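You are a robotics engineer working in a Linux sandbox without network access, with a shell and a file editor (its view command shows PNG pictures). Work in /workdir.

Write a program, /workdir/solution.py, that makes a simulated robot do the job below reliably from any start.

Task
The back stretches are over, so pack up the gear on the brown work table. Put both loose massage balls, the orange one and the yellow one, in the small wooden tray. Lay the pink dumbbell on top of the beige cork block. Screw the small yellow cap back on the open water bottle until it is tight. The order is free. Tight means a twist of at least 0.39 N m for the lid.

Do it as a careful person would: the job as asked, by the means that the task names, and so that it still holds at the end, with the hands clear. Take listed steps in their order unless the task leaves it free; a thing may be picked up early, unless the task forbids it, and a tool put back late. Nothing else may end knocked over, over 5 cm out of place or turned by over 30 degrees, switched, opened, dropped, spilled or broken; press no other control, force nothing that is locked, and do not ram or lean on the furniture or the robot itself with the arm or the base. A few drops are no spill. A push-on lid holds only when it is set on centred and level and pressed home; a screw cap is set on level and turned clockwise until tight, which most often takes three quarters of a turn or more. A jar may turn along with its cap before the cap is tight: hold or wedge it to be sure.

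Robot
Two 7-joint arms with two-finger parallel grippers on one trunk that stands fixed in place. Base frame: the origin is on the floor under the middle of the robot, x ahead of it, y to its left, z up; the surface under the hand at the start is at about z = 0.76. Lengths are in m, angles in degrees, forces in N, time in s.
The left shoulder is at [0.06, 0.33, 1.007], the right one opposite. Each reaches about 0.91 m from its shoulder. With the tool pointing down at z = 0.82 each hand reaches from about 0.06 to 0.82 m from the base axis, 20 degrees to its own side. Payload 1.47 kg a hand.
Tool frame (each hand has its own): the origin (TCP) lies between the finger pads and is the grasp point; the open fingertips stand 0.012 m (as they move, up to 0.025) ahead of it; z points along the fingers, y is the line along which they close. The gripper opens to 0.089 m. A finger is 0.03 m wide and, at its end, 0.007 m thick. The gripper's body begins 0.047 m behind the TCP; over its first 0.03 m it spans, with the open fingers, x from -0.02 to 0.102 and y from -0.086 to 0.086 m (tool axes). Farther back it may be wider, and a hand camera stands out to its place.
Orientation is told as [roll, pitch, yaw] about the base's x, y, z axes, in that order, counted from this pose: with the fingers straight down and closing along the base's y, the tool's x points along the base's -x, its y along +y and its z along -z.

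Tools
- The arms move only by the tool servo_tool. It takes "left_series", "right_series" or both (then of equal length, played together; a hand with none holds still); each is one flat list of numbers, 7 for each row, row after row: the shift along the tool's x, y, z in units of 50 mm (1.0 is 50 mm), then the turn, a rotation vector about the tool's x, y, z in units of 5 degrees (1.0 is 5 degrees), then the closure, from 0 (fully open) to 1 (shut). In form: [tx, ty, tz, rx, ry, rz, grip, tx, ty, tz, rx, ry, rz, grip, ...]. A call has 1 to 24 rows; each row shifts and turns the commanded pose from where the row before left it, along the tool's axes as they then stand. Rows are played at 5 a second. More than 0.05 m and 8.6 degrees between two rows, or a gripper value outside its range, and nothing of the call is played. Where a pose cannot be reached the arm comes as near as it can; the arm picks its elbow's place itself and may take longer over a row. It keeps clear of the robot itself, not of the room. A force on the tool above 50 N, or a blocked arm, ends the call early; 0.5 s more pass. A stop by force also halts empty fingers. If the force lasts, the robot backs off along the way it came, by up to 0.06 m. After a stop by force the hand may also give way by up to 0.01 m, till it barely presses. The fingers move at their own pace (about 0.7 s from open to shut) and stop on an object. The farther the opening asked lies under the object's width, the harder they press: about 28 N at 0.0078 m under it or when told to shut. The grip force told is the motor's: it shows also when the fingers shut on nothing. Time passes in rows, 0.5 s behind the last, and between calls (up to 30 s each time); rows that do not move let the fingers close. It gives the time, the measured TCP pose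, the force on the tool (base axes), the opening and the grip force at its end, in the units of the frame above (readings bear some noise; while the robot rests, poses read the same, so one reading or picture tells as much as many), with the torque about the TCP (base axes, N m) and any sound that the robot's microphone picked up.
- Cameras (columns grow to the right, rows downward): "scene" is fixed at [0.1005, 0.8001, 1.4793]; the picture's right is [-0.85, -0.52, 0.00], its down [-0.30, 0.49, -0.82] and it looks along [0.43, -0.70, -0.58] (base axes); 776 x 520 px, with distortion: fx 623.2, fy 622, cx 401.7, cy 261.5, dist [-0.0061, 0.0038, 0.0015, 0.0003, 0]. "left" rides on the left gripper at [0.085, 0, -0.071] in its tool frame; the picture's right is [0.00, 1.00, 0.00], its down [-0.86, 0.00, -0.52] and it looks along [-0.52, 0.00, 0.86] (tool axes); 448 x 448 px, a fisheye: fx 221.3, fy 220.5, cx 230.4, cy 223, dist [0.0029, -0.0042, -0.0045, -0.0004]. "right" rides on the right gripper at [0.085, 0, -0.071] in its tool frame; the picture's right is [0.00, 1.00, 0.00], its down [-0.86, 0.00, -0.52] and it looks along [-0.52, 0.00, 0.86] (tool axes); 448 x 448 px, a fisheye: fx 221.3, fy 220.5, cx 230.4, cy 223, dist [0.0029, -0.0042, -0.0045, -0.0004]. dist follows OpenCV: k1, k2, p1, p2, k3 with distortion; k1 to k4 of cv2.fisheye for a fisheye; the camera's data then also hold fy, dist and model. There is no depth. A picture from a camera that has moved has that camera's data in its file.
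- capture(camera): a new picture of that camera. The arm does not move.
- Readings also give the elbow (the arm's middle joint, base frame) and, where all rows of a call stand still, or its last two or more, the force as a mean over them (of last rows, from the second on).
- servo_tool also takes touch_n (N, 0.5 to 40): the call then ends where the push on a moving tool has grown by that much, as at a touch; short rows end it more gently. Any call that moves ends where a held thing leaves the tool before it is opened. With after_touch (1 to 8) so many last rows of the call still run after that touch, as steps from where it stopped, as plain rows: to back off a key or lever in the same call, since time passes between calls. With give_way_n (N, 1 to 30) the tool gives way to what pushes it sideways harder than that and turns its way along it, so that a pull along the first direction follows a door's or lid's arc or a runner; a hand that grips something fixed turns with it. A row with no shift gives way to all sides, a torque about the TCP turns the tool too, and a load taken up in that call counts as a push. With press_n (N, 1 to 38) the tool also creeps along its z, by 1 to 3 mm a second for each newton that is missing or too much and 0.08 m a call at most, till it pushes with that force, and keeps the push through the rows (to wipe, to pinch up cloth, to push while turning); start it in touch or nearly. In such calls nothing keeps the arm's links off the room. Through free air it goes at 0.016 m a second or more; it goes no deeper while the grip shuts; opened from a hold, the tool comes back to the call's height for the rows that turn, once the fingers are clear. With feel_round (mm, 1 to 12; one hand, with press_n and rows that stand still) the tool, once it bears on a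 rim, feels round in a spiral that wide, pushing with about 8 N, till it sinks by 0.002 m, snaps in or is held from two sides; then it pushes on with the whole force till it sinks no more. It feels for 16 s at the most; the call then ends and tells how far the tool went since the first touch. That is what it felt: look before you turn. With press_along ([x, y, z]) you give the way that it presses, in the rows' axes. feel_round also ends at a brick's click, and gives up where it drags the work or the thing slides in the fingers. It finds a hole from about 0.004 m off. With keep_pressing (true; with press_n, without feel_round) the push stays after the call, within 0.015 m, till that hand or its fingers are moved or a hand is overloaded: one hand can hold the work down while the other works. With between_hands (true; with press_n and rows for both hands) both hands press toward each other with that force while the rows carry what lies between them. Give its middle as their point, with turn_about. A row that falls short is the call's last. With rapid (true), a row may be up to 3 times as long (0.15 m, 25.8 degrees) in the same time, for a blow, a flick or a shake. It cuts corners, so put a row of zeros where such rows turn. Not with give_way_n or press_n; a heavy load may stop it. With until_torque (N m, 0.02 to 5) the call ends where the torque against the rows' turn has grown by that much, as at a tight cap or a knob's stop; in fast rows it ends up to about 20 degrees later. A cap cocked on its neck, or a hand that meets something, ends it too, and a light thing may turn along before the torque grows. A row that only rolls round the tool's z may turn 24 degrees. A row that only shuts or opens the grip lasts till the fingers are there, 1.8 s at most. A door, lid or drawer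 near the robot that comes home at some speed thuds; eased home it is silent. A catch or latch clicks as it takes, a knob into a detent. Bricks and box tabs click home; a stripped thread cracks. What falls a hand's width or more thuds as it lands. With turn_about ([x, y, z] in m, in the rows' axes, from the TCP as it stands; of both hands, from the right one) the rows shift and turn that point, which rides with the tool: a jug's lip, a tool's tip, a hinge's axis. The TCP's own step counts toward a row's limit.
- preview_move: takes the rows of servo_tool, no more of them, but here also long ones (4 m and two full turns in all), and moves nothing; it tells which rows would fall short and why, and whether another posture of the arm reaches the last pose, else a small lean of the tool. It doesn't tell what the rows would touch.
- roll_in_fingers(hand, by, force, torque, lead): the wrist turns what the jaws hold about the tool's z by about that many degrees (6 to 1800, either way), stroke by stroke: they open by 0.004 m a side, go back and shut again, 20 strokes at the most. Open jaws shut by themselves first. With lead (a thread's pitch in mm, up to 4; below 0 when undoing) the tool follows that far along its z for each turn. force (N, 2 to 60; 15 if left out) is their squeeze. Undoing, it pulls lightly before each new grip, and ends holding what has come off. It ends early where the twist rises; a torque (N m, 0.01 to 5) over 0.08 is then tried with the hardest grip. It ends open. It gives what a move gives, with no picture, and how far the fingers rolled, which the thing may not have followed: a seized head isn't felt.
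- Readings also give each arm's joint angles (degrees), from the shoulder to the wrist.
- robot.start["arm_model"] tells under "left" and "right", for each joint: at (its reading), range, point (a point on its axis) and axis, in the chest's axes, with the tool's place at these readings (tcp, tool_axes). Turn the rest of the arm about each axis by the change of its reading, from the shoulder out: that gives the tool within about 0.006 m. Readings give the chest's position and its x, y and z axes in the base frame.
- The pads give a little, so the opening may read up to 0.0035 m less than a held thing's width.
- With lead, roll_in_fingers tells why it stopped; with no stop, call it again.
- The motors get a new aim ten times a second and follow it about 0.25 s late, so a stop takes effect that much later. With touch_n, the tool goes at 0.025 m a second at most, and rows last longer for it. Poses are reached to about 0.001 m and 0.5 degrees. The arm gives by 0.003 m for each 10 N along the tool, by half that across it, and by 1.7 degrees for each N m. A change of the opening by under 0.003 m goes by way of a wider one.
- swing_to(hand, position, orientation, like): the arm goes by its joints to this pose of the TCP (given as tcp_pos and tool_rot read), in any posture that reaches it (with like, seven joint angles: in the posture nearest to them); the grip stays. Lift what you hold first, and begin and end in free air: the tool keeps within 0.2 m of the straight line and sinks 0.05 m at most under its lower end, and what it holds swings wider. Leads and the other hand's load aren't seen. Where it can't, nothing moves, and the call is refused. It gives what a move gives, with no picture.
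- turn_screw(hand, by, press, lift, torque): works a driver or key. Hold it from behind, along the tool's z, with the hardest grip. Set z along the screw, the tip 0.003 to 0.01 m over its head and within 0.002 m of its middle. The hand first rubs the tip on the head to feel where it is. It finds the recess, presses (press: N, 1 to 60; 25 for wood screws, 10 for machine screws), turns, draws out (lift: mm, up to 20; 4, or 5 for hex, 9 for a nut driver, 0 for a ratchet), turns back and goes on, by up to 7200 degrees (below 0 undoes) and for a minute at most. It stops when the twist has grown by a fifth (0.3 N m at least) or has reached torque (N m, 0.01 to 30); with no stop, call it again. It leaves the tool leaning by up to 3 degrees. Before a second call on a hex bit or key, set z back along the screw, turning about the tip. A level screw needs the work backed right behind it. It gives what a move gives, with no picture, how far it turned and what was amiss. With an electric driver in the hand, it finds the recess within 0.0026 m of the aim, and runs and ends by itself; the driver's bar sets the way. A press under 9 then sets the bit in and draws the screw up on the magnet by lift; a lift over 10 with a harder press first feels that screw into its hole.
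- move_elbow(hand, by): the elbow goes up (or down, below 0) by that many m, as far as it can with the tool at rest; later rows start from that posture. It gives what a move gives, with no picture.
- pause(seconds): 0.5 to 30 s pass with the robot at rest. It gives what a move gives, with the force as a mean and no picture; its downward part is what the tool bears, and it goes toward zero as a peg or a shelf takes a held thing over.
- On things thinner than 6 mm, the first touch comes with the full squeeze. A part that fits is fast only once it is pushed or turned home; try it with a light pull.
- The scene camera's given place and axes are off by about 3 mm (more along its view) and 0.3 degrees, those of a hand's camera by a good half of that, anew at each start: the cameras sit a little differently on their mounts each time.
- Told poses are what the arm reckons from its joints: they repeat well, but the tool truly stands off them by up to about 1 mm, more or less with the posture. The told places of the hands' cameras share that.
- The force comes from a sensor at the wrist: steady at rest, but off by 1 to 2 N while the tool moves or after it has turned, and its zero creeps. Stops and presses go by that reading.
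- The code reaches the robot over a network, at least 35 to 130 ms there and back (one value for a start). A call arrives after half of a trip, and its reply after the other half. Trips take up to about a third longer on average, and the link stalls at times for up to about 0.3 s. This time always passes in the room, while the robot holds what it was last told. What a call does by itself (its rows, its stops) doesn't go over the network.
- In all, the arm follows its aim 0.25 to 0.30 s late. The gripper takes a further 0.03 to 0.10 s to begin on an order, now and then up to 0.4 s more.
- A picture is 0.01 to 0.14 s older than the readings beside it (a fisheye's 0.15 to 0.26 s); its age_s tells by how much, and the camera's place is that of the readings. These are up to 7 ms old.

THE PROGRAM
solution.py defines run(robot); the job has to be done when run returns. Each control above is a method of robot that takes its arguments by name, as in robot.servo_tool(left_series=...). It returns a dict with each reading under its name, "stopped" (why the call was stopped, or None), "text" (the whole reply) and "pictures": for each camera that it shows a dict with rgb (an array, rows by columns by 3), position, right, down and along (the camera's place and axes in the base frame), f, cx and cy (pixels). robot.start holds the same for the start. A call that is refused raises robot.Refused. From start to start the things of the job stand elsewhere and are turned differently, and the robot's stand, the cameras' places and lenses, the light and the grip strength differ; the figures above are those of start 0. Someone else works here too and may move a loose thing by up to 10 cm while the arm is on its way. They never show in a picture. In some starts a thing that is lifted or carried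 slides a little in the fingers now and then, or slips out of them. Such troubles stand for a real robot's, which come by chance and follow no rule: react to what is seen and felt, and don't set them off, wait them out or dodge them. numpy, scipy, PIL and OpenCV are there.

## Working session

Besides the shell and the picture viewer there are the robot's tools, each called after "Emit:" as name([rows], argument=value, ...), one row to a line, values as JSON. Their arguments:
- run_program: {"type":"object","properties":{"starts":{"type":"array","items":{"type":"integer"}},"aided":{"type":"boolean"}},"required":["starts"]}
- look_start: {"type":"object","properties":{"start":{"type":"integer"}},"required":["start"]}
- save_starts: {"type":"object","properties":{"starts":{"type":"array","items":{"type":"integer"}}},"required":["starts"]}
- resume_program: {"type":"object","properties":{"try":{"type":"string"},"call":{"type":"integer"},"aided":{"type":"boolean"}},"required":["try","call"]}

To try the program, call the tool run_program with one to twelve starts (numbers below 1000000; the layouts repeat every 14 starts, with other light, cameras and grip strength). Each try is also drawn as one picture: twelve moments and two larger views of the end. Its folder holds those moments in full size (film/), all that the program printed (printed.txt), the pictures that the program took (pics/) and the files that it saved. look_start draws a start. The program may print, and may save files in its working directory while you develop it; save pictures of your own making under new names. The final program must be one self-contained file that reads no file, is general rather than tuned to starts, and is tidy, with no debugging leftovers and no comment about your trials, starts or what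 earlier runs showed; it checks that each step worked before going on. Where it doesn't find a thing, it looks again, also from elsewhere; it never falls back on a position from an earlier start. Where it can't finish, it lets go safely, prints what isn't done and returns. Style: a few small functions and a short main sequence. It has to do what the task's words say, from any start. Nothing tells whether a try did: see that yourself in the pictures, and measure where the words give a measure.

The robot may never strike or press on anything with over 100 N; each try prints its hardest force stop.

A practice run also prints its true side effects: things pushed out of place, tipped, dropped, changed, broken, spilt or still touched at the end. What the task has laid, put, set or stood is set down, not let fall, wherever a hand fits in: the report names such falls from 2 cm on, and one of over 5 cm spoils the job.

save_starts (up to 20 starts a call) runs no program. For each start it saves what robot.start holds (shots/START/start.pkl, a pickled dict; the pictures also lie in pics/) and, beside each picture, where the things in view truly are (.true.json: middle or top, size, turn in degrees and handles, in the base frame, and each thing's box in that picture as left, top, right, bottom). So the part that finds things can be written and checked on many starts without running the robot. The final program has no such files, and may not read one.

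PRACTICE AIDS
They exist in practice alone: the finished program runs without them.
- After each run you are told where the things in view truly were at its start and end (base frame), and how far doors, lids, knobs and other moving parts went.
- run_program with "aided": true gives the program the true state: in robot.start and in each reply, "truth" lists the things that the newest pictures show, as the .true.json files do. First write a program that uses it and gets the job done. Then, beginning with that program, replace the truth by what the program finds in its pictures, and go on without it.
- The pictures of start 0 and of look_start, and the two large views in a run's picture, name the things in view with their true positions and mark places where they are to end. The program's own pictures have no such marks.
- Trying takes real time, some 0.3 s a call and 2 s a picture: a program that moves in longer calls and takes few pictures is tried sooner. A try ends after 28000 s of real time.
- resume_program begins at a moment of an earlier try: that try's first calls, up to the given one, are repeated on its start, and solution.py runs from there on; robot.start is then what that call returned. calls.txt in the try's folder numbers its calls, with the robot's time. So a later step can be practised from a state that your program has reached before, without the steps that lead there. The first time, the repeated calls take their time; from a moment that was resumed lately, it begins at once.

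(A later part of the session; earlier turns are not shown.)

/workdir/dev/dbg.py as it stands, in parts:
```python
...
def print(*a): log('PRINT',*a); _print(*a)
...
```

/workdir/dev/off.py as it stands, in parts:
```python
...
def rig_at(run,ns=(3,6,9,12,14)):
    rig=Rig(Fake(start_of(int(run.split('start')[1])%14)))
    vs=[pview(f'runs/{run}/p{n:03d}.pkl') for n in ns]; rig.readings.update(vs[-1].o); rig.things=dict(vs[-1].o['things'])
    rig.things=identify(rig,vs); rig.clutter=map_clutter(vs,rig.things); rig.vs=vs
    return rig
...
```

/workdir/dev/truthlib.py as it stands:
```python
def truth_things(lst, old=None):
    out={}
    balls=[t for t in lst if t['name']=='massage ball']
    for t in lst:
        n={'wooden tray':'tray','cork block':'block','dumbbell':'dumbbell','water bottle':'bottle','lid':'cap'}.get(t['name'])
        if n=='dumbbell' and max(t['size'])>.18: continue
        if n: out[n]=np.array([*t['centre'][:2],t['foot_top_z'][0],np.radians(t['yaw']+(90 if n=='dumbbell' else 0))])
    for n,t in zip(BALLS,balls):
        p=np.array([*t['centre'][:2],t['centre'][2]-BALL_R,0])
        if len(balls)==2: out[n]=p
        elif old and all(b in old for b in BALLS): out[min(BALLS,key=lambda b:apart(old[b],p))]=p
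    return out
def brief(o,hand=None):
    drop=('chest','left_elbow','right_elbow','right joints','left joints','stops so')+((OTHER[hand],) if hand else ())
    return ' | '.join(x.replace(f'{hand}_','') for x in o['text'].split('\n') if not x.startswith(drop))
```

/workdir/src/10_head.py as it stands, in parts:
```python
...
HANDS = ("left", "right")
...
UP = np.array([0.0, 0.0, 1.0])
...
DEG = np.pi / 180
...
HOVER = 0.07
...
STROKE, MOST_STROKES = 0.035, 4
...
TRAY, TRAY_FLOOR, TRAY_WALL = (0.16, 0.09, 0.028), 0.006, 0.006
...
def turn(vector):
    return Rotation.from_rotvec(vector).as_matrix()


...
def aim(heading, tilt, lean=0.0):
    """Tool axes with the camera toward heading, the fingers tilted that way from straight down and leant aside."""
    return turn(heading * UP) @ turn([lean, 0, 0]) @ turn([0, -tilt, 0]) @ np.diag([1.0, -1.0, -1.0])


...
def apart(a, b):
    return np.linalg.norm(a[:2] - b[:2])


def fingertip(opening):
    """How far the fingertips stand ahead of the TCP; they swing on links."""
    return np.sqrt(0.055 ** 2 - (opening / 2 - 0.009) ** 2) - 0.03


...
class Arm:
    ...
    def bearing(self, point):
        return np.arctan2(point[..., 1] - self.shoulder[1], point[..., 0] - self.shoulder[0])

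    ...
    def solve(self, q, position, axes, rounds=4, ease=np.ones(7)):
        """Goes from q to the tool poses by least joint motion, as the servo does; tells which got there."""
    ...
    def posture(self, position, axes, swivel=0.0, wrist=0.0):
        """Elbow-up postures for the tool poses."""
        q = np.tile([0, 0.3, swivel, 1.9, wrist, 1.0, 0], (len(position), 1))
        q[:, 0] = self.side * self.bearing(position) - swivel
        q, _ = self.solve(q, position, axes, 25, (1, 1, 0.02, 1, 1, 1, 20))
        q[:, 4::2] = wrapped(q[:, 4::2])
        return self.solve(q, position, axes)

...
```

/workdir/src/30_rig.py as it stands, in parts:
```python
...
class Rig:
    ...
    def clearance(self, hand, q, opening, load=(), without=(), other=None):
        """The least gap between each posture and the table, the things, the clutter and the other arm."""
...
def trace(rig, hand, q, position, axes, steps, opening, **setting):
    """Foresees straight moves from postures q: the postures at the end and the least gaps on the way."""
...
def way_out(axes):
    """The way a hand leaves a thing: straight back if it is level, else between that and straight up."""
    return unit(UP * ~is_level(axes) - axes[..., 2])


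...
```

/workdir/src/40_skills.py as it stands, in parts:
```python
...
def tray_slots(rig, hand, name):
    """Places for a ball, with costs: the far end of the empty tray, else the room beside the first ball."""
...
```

```bash
cd /workdir && cat dev/lg.sh; grep -v DEV runs/029_start207/log.txt | sed -n 1,75p | cut -c1-260; grep -n "def draw_tray" -A32 dev/sol_v1.py; grep -n "REACH" dev/sol_v1.py
```

```text
# usage: lg.sh run from to
awk -v a=${2:-0} -v b=${3:-9999} '$1+0>0{n=$1} n>=a&&n<=b' /workdir/runs/$1/log.txt | grep -v "capture\|^DEV" | sed 's/ | joint angles: [^|]*//; s/ | finger_force: / F/; s/ | grip_width: / w/; s/ | tcp_pos://; s/ | tool_rot://; s/ | ft_force:/ f/; s/ | wrist_torque:/ t/; s/servo_tool/sv/; s/time: /@/; s/{} //; s/the force on the tool changed by as much as was asked/TOUCH/; s/, /,/g' | sed 's/| mean force: [^]]*\]//; s/; the commanded pose.*//; s/stopped in row/row/' | tr -s ' ' | cut -c1-260
2 capture left
4 capture right
5 swing_to left {} 0 time: 6.3 | tcp_pos: [0.6799, 0.2203, 1.1603] | tool_rot: [-0.1, 39.9, 179.9] | ft_force: [-1.6, 3.0, 1.3] | wrist_torque: [-0.31, -0.11, -0.32] | grip_width: 0.0887 | finger_force: 0.2 | joint angles: [12.0, 2.3, -0.1, 99.6, -12.0, 39.5, 
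7 capture left
8 swing_to left {} 0 time: 9.5 | tcp_pos: [0.4192, 0.4002, 1.1598] | tool_rot: [-0.1, 25.7, 168.6] | ft_force: [-2.3, 3.0, 1.6] | wrist_torque: [-0.35, -0.26, -0.19] | grip_width: 0.0887 | finger_force: 0.1 | joint angles: [-18.6, -38.4, 0.2, 127.1, 13.4, 69.1
10 capture left
11 swing_to right {} 0 time: 14.8 | tcp_pos: [0.6798, -0.2205, 1.1602] | tool_rot: [-0.2, 40.2, 179.9] | ft_force: [-2.7, -3.0, 3.6] | wrist_torque: [0.27, 0.08, 0.48] | grip_width: 0.0887 | finger_force: 0.1 | joint angles: [18.4, 2.1, -6.7, 99.9, -11.5, 39.0
13 capture right
14 swing_to right {} 0 time: 18.0 | tcp_pos: [0.4198, -0.4001, 1.1596] | tool_rot: [-0.1, 25.8, -168.8] | ft_force: [-1.0, -2.9, 3.3] | wrist_torque: [0.29, 0.11, 0.35] | grip_width: 0.0887 | finger_force: 0.1 | joint angles: [-18.7, -38.4, 0.2, 127.2, 13.6, 6
16 capture right
18 capture scene
  FIND orange ball [ 0.5178 -0.0754  0.76    0.    ] 0.86 err [0.8 1.6 0.5] 0.0
  FIND yellow ball [ 0.4958 -0.2907  0.76    0.    ] 0.86 err [0.8 0.3 0.5] 0.0
  FIND dumbbell [ 0.6875 -0.0746  0.76    2.498 ] 0.83 err [ 3.5 -1.6  0. ] 0.1
  FIND cap [ 0.5202 -0.2206  0.76    0.    ] 0.76 err [ 0.2 -0.6  0. ] -0.0
  FIND bottle [ 0.5906 -0.3417  0.76    0.    ] 0.55 err [-0.4 -0.7  0. ] -0.0
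  FIND block [0.5245 0.0997 0.76   2.954 ] 0.88 err [1.5 1.7 0. ] 0.3
  FIND tray [ 0.9012 -0.0485  0.76    2.8117] 0.91 err [3.2 0.5 0. ] 0.1
19 servo_tool right {} 2 time: 29.7 | tcp_pos: [0.42, -0.4, 1.1597] | tool_rot: [-0.1, 25.6, -168.7] | ft_force: [-1.1, -3.0, 3.3] | mean force: [-1.0, -3.0, 3.31] | wrist_torque: [0.3, 0.1, 0.36] | grip_width: 0.0011 | finger_force: 0.0 | joint angles: [-18.6
20 swing_to right {} 0 time: 31.6 | tcp_pos: [0.6943, -0.3039, 1.1003] | tool_rot: [1.4, 29.2, -165.9] | ft_force: [-1.5, -3.1, 3.7] | wrist_torque: [0.3, 0.1, 0.4] | grip_width: 0.0011 | finger_force: 0.0 | joint angles: [-2.3, 9.2, 3.5, 95.0, 6.0, 47.2, -15.
21 swing_to right {} 0 time: 33.4 | tcp_pos: [0.8226, -0.0453, 0.8683] | tool_rot: [0.1, 35.9, -159.6] | ft_force: [-2.5, -3.3, 3.7] | wrist_torque: [0.24, 0.05, 0.38] | grip_width: 0.0011 | finger_force: 0.1 | joint angles: [20.7, 56.0, -0.3, 63.9, 0.2, 24.3,
23 capture right
  FIT tray [ 0.8996 -0.0492  0.76    2.8085] 0.84 err [ 1.6 -0.2  0. ] -0.1
24 servo_tool right {'touch_n': 4} 3 time: 38.2 | tcp_pos: [0.8419, -0.0398, 0.8026] | tool_rot: [0.1, 36.0, -159.6] | ft_force: [0.0, 0.3, 0.1] | wrist_torque: [-0.05, 0.01, -0.03] | grip_width: 0.0011 | finger_force: 0.0 | joint angles: [20.5, 69.1, -0.2, 50
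25 servo_tool right {'touch_n': 12} 2 time: 40.3 | tcp_pos: [0.8088, -0.0269, 0.8028] | tool_rot: [0.1, 36.0, -159.6] | ft_force: [0.8, -0.4, 0.6] | wrist_torque: [0.07, -0.06, 0.02] | grip_width: 0.0011 | finger_force: 0.0 | joint angles: [23.2, 61.0, -1.7, 6
26 servo_tool right {} 1 time: 41.2 | tcp_pos: [0.8141, -0.029, 0.8224] | tool_rot: [0.0, 36.0, -159.7] | ft_force: [-0.3, -0.1, 0.0] | wrist_torque: [0.01, -0.05, -0.01] | grip_width: 0.0011 | finger_force: 0.1 | joint angles: [22.7, 59.9, -1.4, 64.8, -0.2, 1
27 servo_tool right {} 4 time: 42.8 | tcp_pos: [0.7933, -0.0371, 0.8881] | tool_rot: [0.0, 36.0, -159.7] | ft_force: [-0.2, -0.7, -0.4] | wrist_torque: [0.09, -0.07, 0.05] | grip_width: 0.0011 | finger_force: 0.0 | joint angles: [22.9, 48.1, -1.5, 74.6, -0.3, 
29 capture right
  FIT tray [ 0.8708 -0.0409  0.76    2.7843] 0.85 err [ 1.8 -0.9  0. ] -0.5
30 swing_to right {} 0 time: 46.6 | tcp_pos: [0.6746, -0.2976, 1.0971] | tool_rot: [1.4, 29.6, -166.4] | ft_force: [0.5, -0.3, -0.5] | wrist_torque: [0.05, 0.02, 0.04] | grip_width: 0.0011 | finger_force: 0.1 | joint angles: [3.5, 5.0, -1.9, 100.9, 6.6, 45.0, 
31 swing_to right {} 0 time: 49.1 | tcp_pos: [0.4205, -0.4, 1.16] | tool_rot: [0.1, 25.7, -168.5] | ft_force: [1.0, 0.0, -0.4] | wrist_torque: [0.01, 0.1, 0.02] | grip_width: 0.0011 | finger_force: 0.0 | joint angles: [-18.5, -38.2, 0.1, 127.0, 13.4, 69.0, -32
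32 servo_tool right {} 2 time: 50.1 | tcp_pos: [0.4205, -0.3999, 1.1599] | tool_rot: [0.1, 25.7, -168.5] | ft_force: [1.1, 0.3, -0.5] | mean force: [1.11, 0.06, -0.5] | wrist_torque: [-0.01, 0.11, 0.0] | grip_width: 0.0011 | finger_force: 0.0 | joint angles: [
33 swing_to right {} 0 time: 52.8 | tcp_pos: [0.678, -0.2962, 1.0992] | tool_rot: [0.7, 26.8, -165.1] | ft_force: [0.9, -0.4, -0.8] | wrist_torque: [0.06, 0.05, 0.03] | grip_width: 0.0011 | finger_force: 0.1 | joint angles: [-2.1, 7.5, 4.0, 95.9, 6.1, 50.4, -1
34 swing_to right {} 0 time: 55.3 | tcp_pos: [0.799, -0.0375, 0.8716] | tool_rot: [0.1, 30.0, -158.1] | ft_force: [0.4, -0.1, -0.5] | wrist_torque: [0.02, 0.01, 0.02] | grip_width: 0.0011 | finger_force: 0.0 | joint angles: [21.2, 53.5, 0.6, 64.5, -0.7, 32.1, 
36 capture right
  FIT tray [ 0.8702 -0.0408  0.76    2.7871] 0.84 err [ 1.2 -0.8  0. ] -0.3
37 servo_tool right {'touch_n': 4} 3 time: 60.8 | tcp_pos: [0.8144, -0.0277, 0.804] | tool_rot: [0.1, 30.0, -158.0] | ft_force: [0.0, 0.1, 0.0] | wrist_torque: [-0.01, 0.0, -0.02] | grip_width: 0.0011 | finger_force: 0.1 | joint angles: [21.6, 65.0, 0.5, 54.9,
38 servo_tool right {'touch_n': 12} 2 time: 62.8 | tcp_pos: [0.782, -0.0161, 0.8041] | tool_rot: [0.1, 30.0, -158.0] | ft_force: [0.2, -0.2, 0.0] | wrist_torque: [0.03, 0.01, 0.01] | grip_width: 0.0011 | finger_force: 0.1 | joint angles: [24.0, 57.7, -0.6, 68.
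39 servo_tool right {} 1 time: 63.6 | tcp_pos: [0.7862, -0.0182, 0.8224] | tool_rot: [-0.3, 29.8, -158.3] | ft_force: [-0.3, 0.8, -0.8] | wrist_torque: [-0.05, -0.06, -0.04] | grip_width: 0.0011 | finger_force: 0.0 | joint angles: [23.3, 56.6, 0.0, 67.1, -1.1,
40 servo_tool right {} 4 time: 65.2 | tcp_pos: [0.7699, -0.0266, 0.8914] | tool_rot: [-0.6, 30.0, -158.5] | ft_force: [-0.1, 0.2, 0.1] | wrist_torque: [-0.03, 0.0, -0.01] | grip_width: 0.0011 | finger_force: 0.1 | joint angles: [22.9, 46.2, 0.3, 73.9, -1.0, 29
42 capture right
  FIT tray [ 0.8432 -0.0321  0.76    2.7804] 0.85 err [ 2.2 -1.1  0. ] 0.3
43 swing_to right {} 0 time: 68.3 | tcp_pos: [0.6587, -0.2893, 1.0978] | tool_rot: [0.7, 26.9, -165.4] | ft_force: [0.0, 0.1, -0.6] | wrist_torque: [-0.01, -0.04, 0.0] | grip_width: 0.0011 | finger_force: 0.1 | joint angles: [3.9, 3.7, -1.5, 100.9, 6.5, 49.0, 
44 swing_to right {} 0 time: 70.1 | tcp_pos: [0.4198, -0.3999, 1.1604] | tool_rot: [0.0, 25.8, -168.7] | ft_force: [0.5, -0.1, -0.4] | wrist_torque: [0.03, 0.03, 0.01] | grip_width: 0.0011 | finger_force: 0.0 | joint angles: [-18.6, -38.4, 0.2, 127.1, 13.5, 69
45 servo_tool right {} 2 time: 76.4 | tcp_pos: [0.4199, -0.3999, 1.1603] | tool_rot: [0.0, 25.7, -168.7] | ft_force: [0.3, 0.0, -0.3] | mean force: [0.29, -0.09, -0.24] | wrist_torque: [0.01, 0.01, 0.01] | grip_width: 0.0883 | finger_force: 0.0 | joint angles:
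46 swing_to right {} 0 time: 78.6 | tcp_pos: [0.5178, -0.075, 0.8666] | tool_rot: [-0.1, 0.0, -74.9] | ft_force: [2.2, 1.8, -2.1] | wrist_torque: [-0.25, 0.3, -0.09] | grip_width: 0.0883 | finger_force: 0.0 | joint angles: [28.2, 16.9, 1.0, 112.7, -0.4, 50.5, 
48 capture right
  FIT orange ball [ 0.5164 -0.0781  0.76    0.    ] 0.87 err [-0.6 -1.1  0.5] 0.0
49 servo_tool right {'touch_n': 4} 2 time: 81.9 | tcp_pos: [0.5165, -0.078, 0.8316] | tool_rot: [-0.1, 0.0, -75.0] | ft_force: [-0.1, 0.2, 0.4] | wrist_torque: [-0.03, -0.01, 0.01] | grip_width: 0.0883 | finger_force: 0.2 | joint angles: [27.8, 19.7, 1.1, 115.
51 capture right
  FIT orange ball [ 0.5161 -0.0783  0.76    0.    ] 0.87 err [-0.9 -1.3  0.5] 0.0
52 servo_tool right {'touch_n': 4} 2 time: 85.1 | tcp_pos: [0.5159, -0.0786, 0.7961] | tool_rot: [-0.1, 0.0, -75.0] | ft_force: [0.0, -0.2, -0.3] | wrist_torque: [0.05, -0.01, 0.01] | grip_width: 0.0883 | finger_force: 0.1 | joint angles: [27.6, 23.5, 1.3, 116
53 servo_tool right {} 2 time: 86.5 | tcp_pos: [0.5158, -0.0787, 0.7966] | tool_rot: [-0.1, 0.0, -75.0] | ft_force: [-1.4, -0.9, 0.4] | mean force: [-0.28, -0.35, 0.25] | wrist_torque: [0.05, 0.0, 0.01] | grip_width: 0.0623 | finger_force: 28.1 | joint angles:
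54 servo_tool right {} 24 time: 92.6 | tcp_pos: [0.788, -0.1185, 0.8597] | tool_rot: [-0.1, 54.2, -140.8] | ft_force: [-5.7, -1.5, 2.4] | wrist_torque: [-0.17, -0.1, -0.25] | grip_width: 0.0629 | finger_force: 27.8 | joint angles: [9.3, 45.0, 8.9, 84.5, 88.0, 
56 capture right
  FIT tray [ 0.8416 -0.0309  0.76    2.7638] 0.86 err [0.6 0.1 0. ] -0.6
57 servo_tool right {} 4 time: 95.4 | tcp_pos: [0.8733, -0.0479, 0.8596] | tool_rot: [-0.2, 54.1, -141.6] | ft_force: [-5.2, -1.9, 1.6] | wrist_torque: [-0.09, -0.12, -0.15] | grip_width: 0.0629 | finger_force: 28.0 | joint angles: [20.9, 68.9, -5.7, 47.4, 63.
58 servo_tool right {'touch_n': 4} 3 time: 98.5 | tcp_pos: [0.8734, -0.0473, 0.805] | tool_rot: [0.7, 53.9, -141.5] | ft_force: [0.2, 0.3, -0.2] | wrist_torque: [-0.04, -0.02, -0.04] | grip_width: 0.0629 | finger_force: 28.3 | joint angles: [20.2, 76.4, -3.0, 
59 servo_tool right {} 1 time: 99.4 | tcp_pos: [0.8733, -0.0474, 0.805] | tool_rot: [-0.2, 54.1, -141.7] | ft_force: [-0.3, 0.1, -1.2] | wrist_torque: [-0.02, -0.01, -0.04] | grip_width: 0.0629 | finger_force: 28.2 | joint angles: [19.8, 76.4, -2.5, 41.8, 63.6
60 servo_tool right {} 2 time: 100.6 | tcp_pos: [0.8734, -0.0475, 0.8068] | tool_rot: [-0.1, 54.1, -141.6] | ft_force: [-0.9, 0.1, 0.8] | mean force: [-0.77, 0.03, 0.13] | wrist_torque: [0.0, -0.04, -0.03] | grip_width: 0.0712 | finger_force: 0.0 | joint angle
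61 servo_tool right {} 4 time: 102.0 | tcp_pos: [0.8483, -0.0677, 0.8652] | tool_rot: [-0.2, 54.0, -141.8] | ft_force: [0.0, 0.2, -0.3] | wrist_torque: [0.0, -0.03, -0.02] | grip_width: 0.0716 | finger_force: 0.0 | joint angles: [17.5, 58.9, 1.5, 62.7, 67.9, 1
63 capture right
  FIT orange ball [ 0.8771 -0.0443  0.766  -1.1705] 0.88 err [ 0.1 -0.3  0.5] -0.0
  FIT tray [ 0.8423 -0.031   0.76    2.8022] 0.61 err [-0.7  1.   0. ] 1.6
64 swing_to right {} 0 time: 106.1 | tcp_pos: [0.7163, -0.2523, 1.1285] | tool_rot: [-4.3, 46.4, -148.1] | ft_force: [0.7, 0.0, -0.1] | wrist_torque: [0.01, 0.06, 0.06] | grip_width: 0.0716 | finger_force: 0.0 | joint angles: [0.1, 10.1, 0.4, 95.1, 40.6, 42.5,
65 swing_to right {} 0 time: 108.7 | tcp_pos: [0.4198, -0.4004, 1.1607] | tool_rot: [-0.3, 25.7, -168.5] | ft_force: [2.9, 0.4, -1.4] | wrist_torque: [-0.04, 0.28, 0.03] | grip_width: 0.0716 | finger_force: 0.1 | joint angles: [-17.5, -38.1, -0.7, 126.8, 13.1,
66 servo_tool right {} 2 time: 111.7 | tcp_pos: [0.4198, -0.3998, 1.1605] | tool_rot: [0.3, 25.7, -168.3] | ft_force: [3.0, 0.0, -1.6] | mean force: [2.97, 0.25, -1.53] | wrist_torque: [0.01, 0.28, 0.06] | grip_width: 0.0883 | finger_force: 0.0 | joint angles:
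67 swing_to right {} 0 time: 114.1 | tcp_pos: [0.4958, -0.2908, 1.0068] | tool_rot: [0.2, 0.1, -74.8] | ft_force: [5.1, 2.0, -3.6] | wrist_torque: [-0.28, 0.72, -0.07] | grip_width: 0.0883 | finger_force: 0.0 | joint angles: [3.9, -7.6, 1.1, 118.6, 0.3, 68.8, 
68 swing_to right {} 0 time: 115.4 | tcp_pos: [0.496, -0.2908, 0.8667] | tool_rot: [-0.1, 0.1, -74.9] | ft_force: [5.4, 1.6, -3.3] | wrist_torque: [-0.22, 0.74, -0.07] | grip_width: 0.0883 | finger_force: 0.1 | joint angles: [4.0, 2.1, 1.1, 132.3, 0.0, 45.8, -
70 capture right
  FIT yellow ball [ 0.4939 -0.2928  0.76    0.    ] 0.87 err [-1.1 -1.8  0.5] 0.0
71 servo_tool right {'touch_n': 4} 2 time: 118.7 | tcp_pos: [0.4934, -0.2931, 0.8317] | tool_rot: [0.0, 0.0, -74.9] | ft_force: [0.0, 0.3, 0.3] | wrist_torque: [-0.04, 0.01, 0.01] | grip_width: 0.0883 | finger_force: 0.1 | joint angles: [3.8, 5.7, 1.0, 134.8, 
73 capture right
  FIT yellow ball [ 0.4939 -0.2928  0.76    0.    ] 0.88 err [-1.1 -1.8  0.5] 0.0
74 servo_tool right {'touch_n': 4} 2 time: 121.9 | tcp_pos: [0.4943, -0.2928, 0.7962] | tool_rot: [-0.1, 0.0, -74.9] | ft_force: [0.1, -0.2, 0.1] | wrist_torque: [0.03, 0.01, 0.0] | grip_width: 0.0883 | finger_force: 0.1 | joint angles: [3.8, 10.7, 1.1, 135.7,
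945:def draw_tray_nearer(rig):
946-    """If the tray's far end is hardly in reach, hooks its near wall with shut fingers and slides it a little."""
947-    expected = rig.things["tray"]
948-    hand = min(HANDS, key=lambda hand: apart(rig.arms[hand].shoulder, expected))
949-    arm, walls = rig.arms[hand], np.vstack([np.eye(3)[:2], -np.eye(3)[:2]])
950-    far_end = max(apart(arm.shoulder, placed([way * BALL_PLAY, 0, 0], expected)) for way in (-1, 1))
951-    drawn = 0 if rig.tray_home is None else apart(rig.tray_home, expected)
952-    length = min(far_end - EASY_REACH, MOST_DRAWN - drawn)
953-    if length < 0.009 or balls_in_tray(rig.things):
954-        return
955-    wall = walls[np.argmax(walls @ within(arm.shoulder, expected))]
956-    tip = placed(wall * (np.divide(TRAY, 2) - 0.032) + 0.024 * UP, expected)
957-    slants = {tilt: aim(arm.bearing(tip), tilt) for tilt in np.radians([30, 36, 42, 48])}
958-    poses = [(tip - fingertip(0) * axes[:, 2], axes, tilt) for tilt, axes in slants.items()]
959-    for hook in rank_poses(rig, hand, poses, 0.0, without=["tray"])[:1]:
960-        rig.grip(hand, 0.002)
961-        swing(rig, hand, hook.outside)
962-        place = confirm(rig, "tray", [rig.view(hand)])
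963-        position, axes = follow(hook.position, hook.axes, expected, place)
964-        pull = length * turn(place[3] * UP) @ wall
965-        rig.move(hand, (position + 0.02 * UP, axes), (position, axes), touch_n=TOUCH)
966-        rig.things["tray"], rig.tray_home = place + [*pull, 0], rig.tray_home if drawn else place
967-        rig.move(hand, (position + pull, axes), touch_n=3 * TOUCH)
968-        rig.move(hand, (position + 0.9 * pull + 0.02 * UP, axes))
969-        withdraw(rig, hand, "tray")
970-
971-
972-# ---------------------------------------------------------------- the cap
973-
974-def clasp_bottle(rig, hand, look):
975-    """Takes hold of the bottle's body so that it cannot turn or tip."""
976-    clasps, expected = bottle_clasps(rig, hand), rig.things["bottle"]
977-    if not clasps:
32:EASY_REACH, MOST_DRAWN = 0.875, 0.036
952:    length = min(far_end - EASY_REACH, MOST_DRAWN - drawn)
```

```bash
cd /workdir && cat dev/mc.py dev/off.py; grep -v DEV runs/029_start196/log.txt | sed -n 1,25p | cut -c1-220; ls runs/029_start196 | head -20
```

```text
exec(open('dev/off.py').read())
from multiprocessing import Pool
import os
cv2.setNumThreads(1)
RUNS={0:'022_start14',1:'022_start15',2:'022_start16',3:'022_start17',4:'022_start18',5:'022_start19',6:'022_start20',7:'022_start21',8:'026_start8',9:'022_start23',10:'022_start24',11:'022_start25',12:'023_start26',13:'022_start27'}
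def rig_l(l):
    f=f'dev/rig{l}.pkl'
    if not os.path.exists(f):
        r=rig_at(RUNS[l]); pickle.dump((r.readings,r.things,r.clutter),open(f,'wb'))
    r=Rig(Fake(start_of(l))); r.readings,r.things,r.clutter=pickle.load(open(f,'rb')); return r
def moved(rig,name,rg):
    home=rig.things[name]
    while True:
        a=rg.uniform(0,6.28); p=home+np.r_[rg.uniform(.05,.1)*np.array([np.cos(a),np.sin(a)]),0,rg.uniform(-.15,.15)]
        pts=placed(np.vstack(coloured_parts(name))[::37],p)
        if min(distance_to(n,q,pts).min() for n,q in rig.things.items() if n!=name)<.005 or p[1]>.42 or p[0]<.38: continue
        if ndimage.map_coordinates(rig.clutter,(pts-GRID[0,0,0]).T/CELL,order=1,mode='nearest').min()<-.003: continue
        return p
def one(l):
    rig=rig_l(l); rg=np.random.default_rng(l); home=rig.things['dumbbell']; bad=[]
    for k in range(30):
        rig.things['dumbbell']=home; p=rig.things['dumbbell']=moved(rig,'dumbbell',rg)
        if not any(rank_poses(rig,h,list(grasp_poses(rig.arms[h],'dumbbell',p,p[2])),GRIPS['dumbbell'].opening,without=['dumbbell']) for h in HANDS):
            arm=rig.arms['left']; bad.append((int(apart(p,arm.shoulder)*1000),int(np.degrees((p[3]-arm.bearing(p)+np.pi/2)%np.pi-np.pi/2))))
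    return l,len(bad),sorted(bad)
if __name__=='__main__':
  with Pool(2) as p:
    for r in p.imap(one,range(14)): print(r,flush=True)
import sys,glob; sys.path.insert(0,'dev')
for f in sorted(glob.glob('src/*.py'))+['dev/truthlib.py']: exec(compile(open(f).read(),f,'exec'))
exec('from mont'+open('dev/vt.py').read().split("if __name__")[0].split('from mont')[1])
class Fake:
    class Refused(Exception): pass
    def __init__(s,st): s.start=st
def rig_of(s):
    rig=Rig(Fake(start_of(s))); rig.things=truth(s)
    for h in HANDS: rig.readings[h+'_joint angles']=np.degrees(lookout(rig.arms[h])[0])
    return rig
def body(o): return [x for h in HANDS if h+'_joint angles' in o for m,r in [ARMS[h].spheres(np.radians([o[h+'_joint angles']]),o[h+'_grip_width'],o.get('loads',{}).get(h,()))] for x in zip(m[0],r)]
def rig_at(run,ns=(3,6,9,12,14)):
    rig=Rig(Fake(start_of(int(run.split('start')[1])%14)))
    vs=[pview(f'runs/{run}/p{n:03d}.pkl') for n in ns]; rig.readings.update(vs[-1].o); rig.things=dict(vs[-1].o['things'])
    rig.things=identify(rig,vs); rig.clutter=map_clutter(vs,rig.things); rig.vs=vs
    return rig
def show_clutter(rig,f='dev/m.png'):
    h=(rig.clutter<0).sum(2); im=cv2.applyColorMap(np.uint8(h*12),cv2.COLORMAP_JET)
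    for n,p in rig.things.items(): im[distance_to(n,p,GRID[:,:,1])<0]=255
    im=cv2.resize(im[::-1,::-1],None,fx=6,fy=6,interpolation=0)
    if f: cv2.imwrite(f,im)
    return im
def jview(f):
    c=json.load(open(f+'.json')); c['rgb']=cv2.imread(f+'.png')[...,::-1].copy(); return View(c,[])
2 capture left
4 capture right
5 swing_to left {} 0 time: 6.2 | tcp_pos: [0.68, 0.2196, 1.1593] | tool_rot: [0.1, 40.0, 179.9] | ft_force: [-0.4, 0.0, 0.3] | wrist_torque: [-0.01, -0.04, -0.02] | grip_width: 0.0888 | finger_force: 0.0 | joint angles: 
7 capture left
8 swing_to left {} 0 time: 9.4 | tcp_pos: [0.4194, 0.4002, 1.1598] | tool_rot: [0.0, 25.8, 168.5] | ft_force: [-0.2, 0.0, 0.4] | wrist_torque: [0.0, -0.02, -0.01] | grip_width: 0.0888 | finger_force: 0.1 | joint angles: 
10 capture left
11 swing_to right {} 0 time: 14.5 | tcp_pos: [0.6799, -0.2198, 1.1591] | tool_rot: [0.0, 40.2, -180.0] | ft_force: [1.1, 0.4, -0.1] | wrist_torque: [-0.07, 0.13, -0.05] | grip_width: 0.0888 | finger_force: 0.1 | joint an
13 capture right
14 swing_to right {} 0 time: 17.5 | tcp_pos: [0.42, -0.4003, 1.1599] | tool_rot: [0.0, 25.9, -168.6] | ft_force: [1.6, 0.5, -0.1] | wrist_torque: [-0.08, 0.19, -0.03] | grip_width: 0.0888 | finger_force: 0.0 | joint angl
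16 capture right
18 capture scene
  FIND orange ball [0.4366 0.1252 0.76   0.    ] 0.82 err [-0.4 -1.8  0.5] 0.0
  FIND yellow ball [ 0.8703 -0.2215  0.76    0.    ] 0.84 err [1.3 2.5 0.5] 0.0
  FIND dumbbell [0.702  0.2637 0.76   2.3488] 0.81 err [1.  2.7 0. ] -0.4
  FIND cap [ 0.5202 -0.1695  0.76    0.    ] 0.83 err [0.2 0.5 0. ] -0.0
  FIND bottle [0.5505 0.0902 0.76   0.    ] 0.58 err [0.5 4.2 0. ] -0.0
  FIND block [0.5087 0.3308 0.76   1.6614] 0.9 err [0.7 2.8 0. ] 0.2
  FIND tray [ 0.8926 -0.0254  0.76    1.5668] 0.9 err [2.6 2.6 0. ] -1.2
PRINT Looking again, since the tray is out of reach.
21 capture left
23 capture right
24 swing_to left {} 0 time: 32.4 | tcp_pos: [0.4199, 0.4, 1.1599] | tool_rot: [0.0, 25.7, 168.5] | ft_force: [-0.2, 0.3, 0.3] | wrist_torque: [-0.05, -0.02, -0.03] | grip_width: 0.0888 | finger_force: 0.0 | joint angles:
25 swing_to right {} 0 time: 33.4 | tcp_pos: [0.4199, -0.4004, 1.1602] | tool_rot: [0.0, 25.8, -168.6] | ft_force: [1.5, 0.4, 0.1] | wrist_torque: [-0.07, 0.2, -0.02] | grip_width: 0.0888 | finger_force: 0.1 | joint angl
26 swing_to left {} 0 time: 35.2 | tcp_pos: [0.6806, 0.2187, 1.1595] | tool_rot: [0.0, 39.6, -179.9] | ft_force: [0.3, 0.2, 0.2] | wrist_torque: [-0.04, 0.03, -0.04] | grip_width: 0.0888 | finger_force: 0.0 | joint angle
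28 capture left
c018.npy
c039.npy
c060.npy
c080.npy
c101.npy
c122.npy
c143.npy
c164.npy
c185.npy
c258.npy
c278.npy
c298.npy
c319.npy
c340.npy
c360.npy
c381.npy
c402.npy
c423.npy
c437.npy
calls.txt
```

```bash
cd /workdir && sh dev/lg.sh 029_start207 75 200 | grep -v "FIND [oydcb]" | cut -c1-200
```

```text
75 sv right 2 @123.3 [0.4938,-0.2929,0.797] [0.1,0.0,-75.4] f [0.6,0.3,-0.2] t [0.0,-0.02,0.0] w0.0629 F27.9
76 sv right 19 @128.3 [0.736,-0.0307,0.8587] [0.0,30.0,-169.3] f [-2.5,-1.7,0.4] t [0.17,-0.16,0.16] w0.0629 F28.0
 FIT tray [ 0.8437 -0.0308 0.76 2.7924] 0.77 err [0.7 1.2 0. ] 1.0
79 sv right 3 @130.9 [0.8067,-0.0188,0.8603] [0.1,30.0,-169.7] f [-2.2,-1.4,0.4] t [0.14,-0.14,0.15] w0.0629 F27.8
80 sv right {'touch_n': 4} 3 @134.0 [0.8067,-0.0183,0.8074] [0.1,30.1,-170.2] f [0.6,0.2,0.0] t [0.0,0.0,0.01] w0.0629 F27.6| row 3 (right hand): TOUCH
81 sv right 1 @135.2 [0.8061,-0.0183,0.8079] [0.0,29.9,-170.0] f [-0.2,0.1,-1.5] t [-0.01,-0.03,-0.01] w0.0629 F28.2
82 sv right 2 @136.5 [0.8061,-0.0182,0.8089] [-0.1,29.9,-169.9] f [0.1,0.6,0.2] t [-0.04,-0.02,-0.01] w0.0712 F0.0
83 sv right 4 @138.0 [0.7884,-0.0216,0.8754] [-0.1,29.9,-170.0] f [-0.1,0.4,-0.2] t [-0.05,-0.01,-0.03] w0.0716 F0.1
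 FIT yellow ball [ 0.805 -0.0177 0.766 -1.6554] 0.84 err [-0. 0.3 0.5] 0.0
 FIT tray [ 0.8428 -0.0319 0.76 2.7846] 0.48 err [0.8 1.1 0. ] -0.5
86 swing_to right 0 @141.2 [0.6752,-0.3015,1.0986] [-2.8,25.8,-174.9] f [0.2,-0.1,0.4] t [0.01,0.03,0.01] w0.0716 F0.0
87 swing_to right 0 @143.1 [0.4196,-0.4,1.1606] [-0.1,25.9,-168.7] f [0.8,-0.2,-0.2] t [0.02,0.09,0.02] w0.0716 F0.1
88 sv right 2 @144.7 [0.4196,-0.4,1.1606] [0.0,25.9,-168.7] f [0.7,0.1,-0.2] t [0.0,0.09,0.01] w0.0011 F0.1
89 swing_to right 0 @147.3 [0.7283,-0.0125,0.8658] [0.0,29.7,-154.7] f [-0.2,-0.2,-0.3] t [0.02,-0.03,0.02] w0.0011 F0.1
 FIT tray [ 0.8435 -0.0324 0.76 2.7861] 0.47 err [1.5 0.6 0. ] -0.4
92 sv right {'touch_n': 4} 3 @152.2 [0.745,-0.0053,0.8024] [0.1,30.2,-154.6] f [-0.4,0.4,0.2] t [-0.05,0.03,-0.02] w0.0011 F0.0| row 3 (right hand): TOUCH
PRINT Looking again,since the right hand did not arrive: row 3 (right hand): TOUCH
98 sv right 4 @157.7 [0.729,-0.0133,0.8692] [0.1,30.2,-154.7] f [0.2,0.3,0.0] t [-0.05,0.03,-0.02] w0.0011 F0.1
99 swing_to right 0 @160.3 [0.4195,-0.4002,1.1604] [0.2,25.8,-168.5] f [0.8,0.1,-0.2] t [0.0,0.08,0.01] w0.0011 F0.1
100 swing_to left 0 @163.0 [0.6797,0.2207,1.16] [0.0,40.1,-179.9] f [-2.3,3.6,1.8] t [-0.37,-0.14,-0.38] w0.0887 F0.1
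103 swing_to left 0 @166.2 [0.4197,0.4011,1.1597] [0.0,25.8,168.7] f [-2.7,3.4,1.4] t [-0.41,-0.33,-0.21] w0.0887 F0.1
106 swing_to right 0 @169.3 [0.6799,-0.2187,1.1604] [0.4,39.9,-179.8] f [-0.4,0.2,0.0] t [-0.02,-0.07,-0.01] w0.0011 F0.0
109 swing_to right 0 @173.2 [0.4205,-0.3996,1.1605] [0.1,25.6,-168.6] f [0.4,0.4,-0.2] t [-0.06,0.03,-0.01] w0.0011 F0.1
 FIND tray [ 0.844 -0.0321 0.76 2.7872] 1.11 err [ 1. -0.1 0. ] 0.7
114 sv right 2 @185.9 [0.4204,-0.3997,1.1605] [0.1,25.6,-168.6] f [0.5,0.3,-0.2] t [-0.05,0.05,-0.02] w0.0011 F0.0
115 swing_to right 0 @188.3 [0.7306,-0.0114,0.8658] [-0.1,29.8,-154.8] f [0.3,0.3,0.6] t [-0.06,0.07,-0.02] w0.0011 F0.0
 FIT tray [ 0.8439 -0.0323 0.76 2.7842] 0.46 err [ 0.9 -0.3 0. ] 0.5
118 sv right {'touch_n': 4} 3 @193.2 [0.7463,-0.0046,0.8031] [-0.1,29.9,-154.8] f [0.5,0.1,0.5] t [-0.03,0.1,0.02] w0.0011 F0.1| row 3 (right hand): TOUCH
PRINT Looking again,since the right hand did not arrive: row 3 (right hand): TOUCH
124 swing_to left 0 @198.9 [0.42,0.3997,1.1602] [0.0,25.6,168.7] f [-3.0,3.3,1.5] t [-0.39,-0.36,-0.21] w0.0887 F0.0
125 sv right 4 @200.5 [0.7293,-0.0124,0.8712] [-0.2,29.9,-154.9] f [0.0,0.3,0.4] t [-0.04,0.02,-0.02] w0.0011 F0.0
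126 swing_to right 0 @203.0 [0.4203,-0.3999,1.16] [0.1,25.8,-168.4] f [0.8,0.5,0.0] t [-0.06,0.12,0.0] w0.0011 F0.0
127 swing_to left 0 @205.7 [0.6789,0.2208,1.1594] [0.3,40.1,-179.6] f [-2.1,3.5,1.5] t [-0.38,-0.15,-0.37] w0.0887 F0.1
130 swing_to left 0 @209.6 [0.4211,0.3999,1.1596] [0.0,26.0,168.6] f [-2.9,3.1,1.5] t [-0.38,-0.33,-0.2] w0.0887 F0.0
133 swing_to right 0 @213.5 [0.6794,-0.22,1.16] [0.0,40.0,180.0] f [-0.5,0.2,0.3] t [-0.02,-0.03,-0.01] w0.0011 F0.1
136 swing_to right 0 @216.7 [0.4194,-0.4002,1.1602] [-0.1,25.8,-168.7] f [0.4,0.1,0.2] t [0.0,0.06,0.02] w0.0011 F0.0
 FIND tray [ 0.8443 -0.0319 0.76 2.7865] 1.11 err [1.3 0.1 0. ] 0.7
141 sv right 2 @228.4 [0.4194,-0.4004,1.16] [-0.1,25.8,-168.7] f [0.7,0.2,-0.1] t [-0.02,0.08,0.01] w0.0011 F0.0
142 swing_to right 0 @230.2 [0.6457,-0.2802,1.0772] [1.1,26.7,-163.6] f [0.8,0.4,0.3] t [-0.05,0.11,-0.01] w0.0011 F0.0
143 swing_to right 0 @231.8 [0.7297,-0.0119,0.8666] [0.0,29.7,-154.9] f [0.7,0.3,0.2] t [-0.05,0.12,0.03] w0.0011 F0.0
 FIT tray [ 0.8442 -0.0324 0.76 2.7737] 0.45 err [ 1.2 -0.4 0. ] -0.1
146 sv right {'touch_n': 4} 3 @236.7 [0.7462,-0.0035,0.8027] [0.1,30.2,-154.8] f [-0.5,0.0,0.2] t [-0.01,0.02,0.01] w0.0011 F0.1| row 3 (right hand): TOUCH
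PRINT Looking again,since the right hand did not arrive: row 3 (right hand): TOUCH
152 swing_to left 0 @241.6 [0.4208,0.3997,1.1599] [0.0,26.1,168.6] f [-2.5,3.0,1.6] t [-0.35,-0.27,-0.19] w0.0887 F0.0
153 sv right 4 @243.8 [0.7311,-0.0112,0.8708] [0.1,30.2,-154.9] f [-0.1,0.2,-0.2] t [-0.02,-0.03,-0.03] w0.0011 F0.1
154 swing_to right 0 @246.4 [0.4197,-0.3993,1.1598] [0.1,25.8,-168.4] f [0.2,-0.1,-0.2] t [0.01,0.01,0.0] w0.0011 F0.1
155 swing_to left 0 @249.2 [0.6799,0.2209,1.16] [0.2,40.0,-179.7] f [-2.6,3.2,1.4] t [-0.32,-0.21,-0.33] w0.0887 F0.0
158 swing_to left 0 @253.1 [0.4208,0.4004,1.1603] [0.1,25.8,168.7] f [-3.0,3.0,1.7] t [-0.36,-0.35,-0.19] w0.0887 F0.1
161 swing_to right 0 @257.0 [0.6792,-0.2209,1.1598] [0.0,40.2,180.0] f [-1.1,-0.1,0.0] t [0.0,-0.13,0.0] w0.0011 F0.0
164 swing_to right 0 @260.8 [0.4202,-0.3999,1.1605] [0.0,25.8,-168.4] f [0.5,-0.2,-0.4] t [0.03,0.02,0.03] w0.0011 F0.1
 FIND tray [ 0.8445 -0.0316 0.76 2.7819] 1.11 err [1.5 0.4 0. ] 0.4
169 sv right 2 @271.2 [0.4202,-0.3999,1.1604] [0.0,25.8,-168.4] f [0.7,-0.1,-0.4] t [0.01,0.07,0.02] w0.0011 F0.1
170 swing_to right 0 @273.1 [0.6468,-0.2788,1.0767] [0.8,26.6,-163.9] f [0.3,0.1,0.0] t [-0.02,0.04,-0.01] w0.0011 F0.1
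171 swing_to right 0 @274.9 [0.7306,-0.0112,0.8655] [-0.1,29.9,-154.7] f [-0.2,0.1,0.3] t [-0.03,0.0,-0.02] w0.0011 F0.1
 FIT tray [ 0.845 -0.0321 0.76 2.7852] 0.44 err [ 2. -0.1 0. ] 0.6
174 sv right {'touch_n': 4} 3 @279.5 [0.7462,-0.0045,0.7969] [-0.1,30.0,-154.7] f [-0.9,0.0,-0.3] t [0.0,-0.02,0.0] w0.0011 F0.1
175 sv right {'touch_n': 12} 2 @281.6 [0.7793,-0.0175,0.7988] [-0.1,29.9,-154.2] f [-1.9,-0.1,-0.1] t [0.04,-0.03,0.01] w0.0011 F0.1
176 sv right 1 @282.6 [0.7745,-0.0147,0.8184] [0.5,30.1,-154.0] f [0.1,-0.4,-0.1] t [0.07,-0.01,0.02] w0.0011 F0.0
177 sv right 4 @284.1 [0.7587,-0.0228,0.8863] [0.5,30.1,-154.0] f [0.1,0.0,0.4] t [-0.01,0.03,0.01] w0.0011 F0.0
 FIT tray [ 0.8774 -0.0452 0.76 2.7809] 0.48 err [1.4 0.8 0. ] 0.3
180 swing_to right 0 @287.3 [0.6552,-0.2856,1.0927] [1.5,26.8,-162.8] f [0.7,0.1,-0.4] t [-0.01,0.08,0.02] w0.0011 F0.2
181 swing_to right 0 @289.0 [0.4202,-0.3994,1.1603] [0.1,26.0,-168.4] f [0.4,-0.1,-0.4] t [0.02,0.05,0.02] w0.0011 F0.0
182 sv right 2 @292.2 [0.4204,-0.3994,1.1604] [0.1,25.8,-168.3] f [0.2,-0.1,-0.3] t [0.02,0.01,0.01] w0.0517 F0.1
183 swing_to right 0 @294.1 [0.5232,-0.2185,0.8568] [-0.1,-0.2,-164.8] f [3.6,0.6,-1.8] t [-0.08,0.52,-0.01] w0.0517 F0.1
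 FIT cap [ 0.52 -0.2199 0.76 0. ] 0.89 err [-0. 0.1 0. ] -0.0
186 sv right {'touch_n': 4} 2 @297.3 [0.5196,-0.2205,0.8216] [-0.1,-0.2,-164.9] f [0.0,0.3,-0.1] t [-0.05,0.0,0.0] w0.0517 F0.1
 FIT cap [ 0.5197 -0.2198 0.76 0. ] 0.9 err [-0.3 0.2 0. ] -0.0
189 sv right {'touch_n': 4} 2 @300.6 [0.5201,-0.2202,0.7864] [0.1,0.1,-165.2] f [0.0,-0.1,-0.3] t [0.0,0.01,0.02] w0.0517 F0.2
190 sv right 2 @302.0 [0.5201,-0.2203,0.7866] [0.1,0.1,-165.2] f [0.0,-0.1,-0.1] t [0.01,0.0,0.01] w0.0312 F27.4
191 sv right 20 @307.4 [0.59,-0.3408,1.0384] [-0.1,0.3,98.2] f [-0.7,0.5,-0.4] t [-0.08,-0.1,-0.03] w0.0312 F27.1
 FIT bottle [ 0.5927 -0.343 0.76 0. ] 0.5 err [ 1.7 -2. 0. ] -0.0
194 sv left 2 @310.2 [0.4209,0.3999,1.1601] [0.1,25.8,168.7] f [-2.7,3.0,1.7] t [-0.35,-0.29,-0.2] w0.0887 F0.1
195 swing_to left 0 @312.3 [0.608,0.0531,1.1147] [23.3,60.2,126.8] f [-2.6,2.7,1.8] t [0.08,-0.15,0.23] w0.0887 F0.0
196 swing_to left 0 @315.0 [0.582,-0.2683,0.8883] [-0.3,88.0,98.1] f [-1.6,2.0,2.4] t [0.37,0.03,0.16] w0.0887 F0.0
 FIT bottle [ 0.5924 -0.343 0.76 0. ] 0.59 err [ 1.4 -2. 0. ] -0.0
```

```bash
cd /workdir && cat > /tmp/t.py <<'EOF'
exec(open('dev/mc.py').read().split("def moved")[0])
rig=rig_at('029_start196',(2,4,7,10,13,16,18))
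print(rig.things['tray'])
for hand in HANDS:
    print(hand,[(round(apart(rig.arms[hand].shoulder, s),3)) for s,_ in tray_slots(rig,hand,'orange ball')])
hand='right'; expected=rig.things['tray']; tray=expected
walls = np.vstack([way * turn(tray[3] * UP).T[:2] for way in (1, -1)])
wall = walls[np.argmax(walls @ (rig.arms[hand].shoulder - tray[:3]))]; way=1
to_wall = abs(wall @ turn(expected[3] * UP)) @ TRAY / 2
tip = expected[:3] + (to_wall - 0.01 - 0.023 * way) * wall + (0.02 + 0.003 * way) * UP
print(wall,tip,apart(tip,rig.arms[hand].shoulder))
for tilt in range(24,70,6):
    axes=aim(rig.arms[hand].bearing(tip), tilt*DEG); p=tip - fingertip(0) * axes[:, 2]
    q,ok=rig.arms[hand].posture(p[None],axes[None])
    out,gap=trace(rig,hand,q,(p+HOVER*way_out(axes))[None],axes[None],4,0.0,without=['tray'])
    q2,ok2=rig.arms[hand].solve(q,p+STROKE*wall,axes[None],8)
    print(tilt,ok,np.degrees(q).round(),gap,rig.clearance(hand,q,0.0,without=['tray']),ok2,np.degrees(q2).round())
EOF
timeout 300 python3 /tmp/t.py
```

```text
[ 0.89 -0.03  0.76  1.57]
left [np.float64(0.921), np.float64(0.915), np.float64(0.91)]
right [np.float64(0.901), np.float64(0.896), np.float64(0.891)]
[-1.  0.  0.] [ 0.88 -0.03  0.78] 0.8756599521914681
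24 [False] [[20. 71. -0. 40.  0. 45. -0.]] [-1.] [0.11] [False] [[21. 71. -0. 40. -0. 45.  1.]]
30 [False] [[20. 72. -0. 41.  0. 37. -0.]] [-1.] [0.1] [ True] [[22. 73. -0. 39. -0. 37.  1.]]
36 [False] [[20. 95. -0.  3.  0. 46. -0.]] [-1.] [0.] [False] [[ 21. 102.  -1.  -9.  -0.  51.   1.]]
42 [ True] [[20. 77. -0. 39. -0. 21.  0.]] [0.1] [0.08] [False] [[22. 65. -1. 63. -0. 10.  2.]]
48 [False] [[20. 74. -0. 50. -0.  8.  0.]] [-1.] [0.09] [False] [[22. 65. -1. 68.  0. -1.  2.]]
54 [False] [[20. 74. -0. 54.  0. -3.  0.]] [-1.] [0.09] [False] [[ 23.  66.  -2.  71.   1. -11.   1.]]
60 [False] [[ 20.  76.  -0.  56.   0. -12.  -0.]] [-1.] [0.08] [False] [[ 23.  68.  -2.  72.   2. -20.   1.]]
66 [False] [[ 20.  80.  -0.  54.   0. -20.  -0.]] [-1.] [0.06] [False] [[ 23.  72.  -1.  71.   2. -29.   0.]]
```

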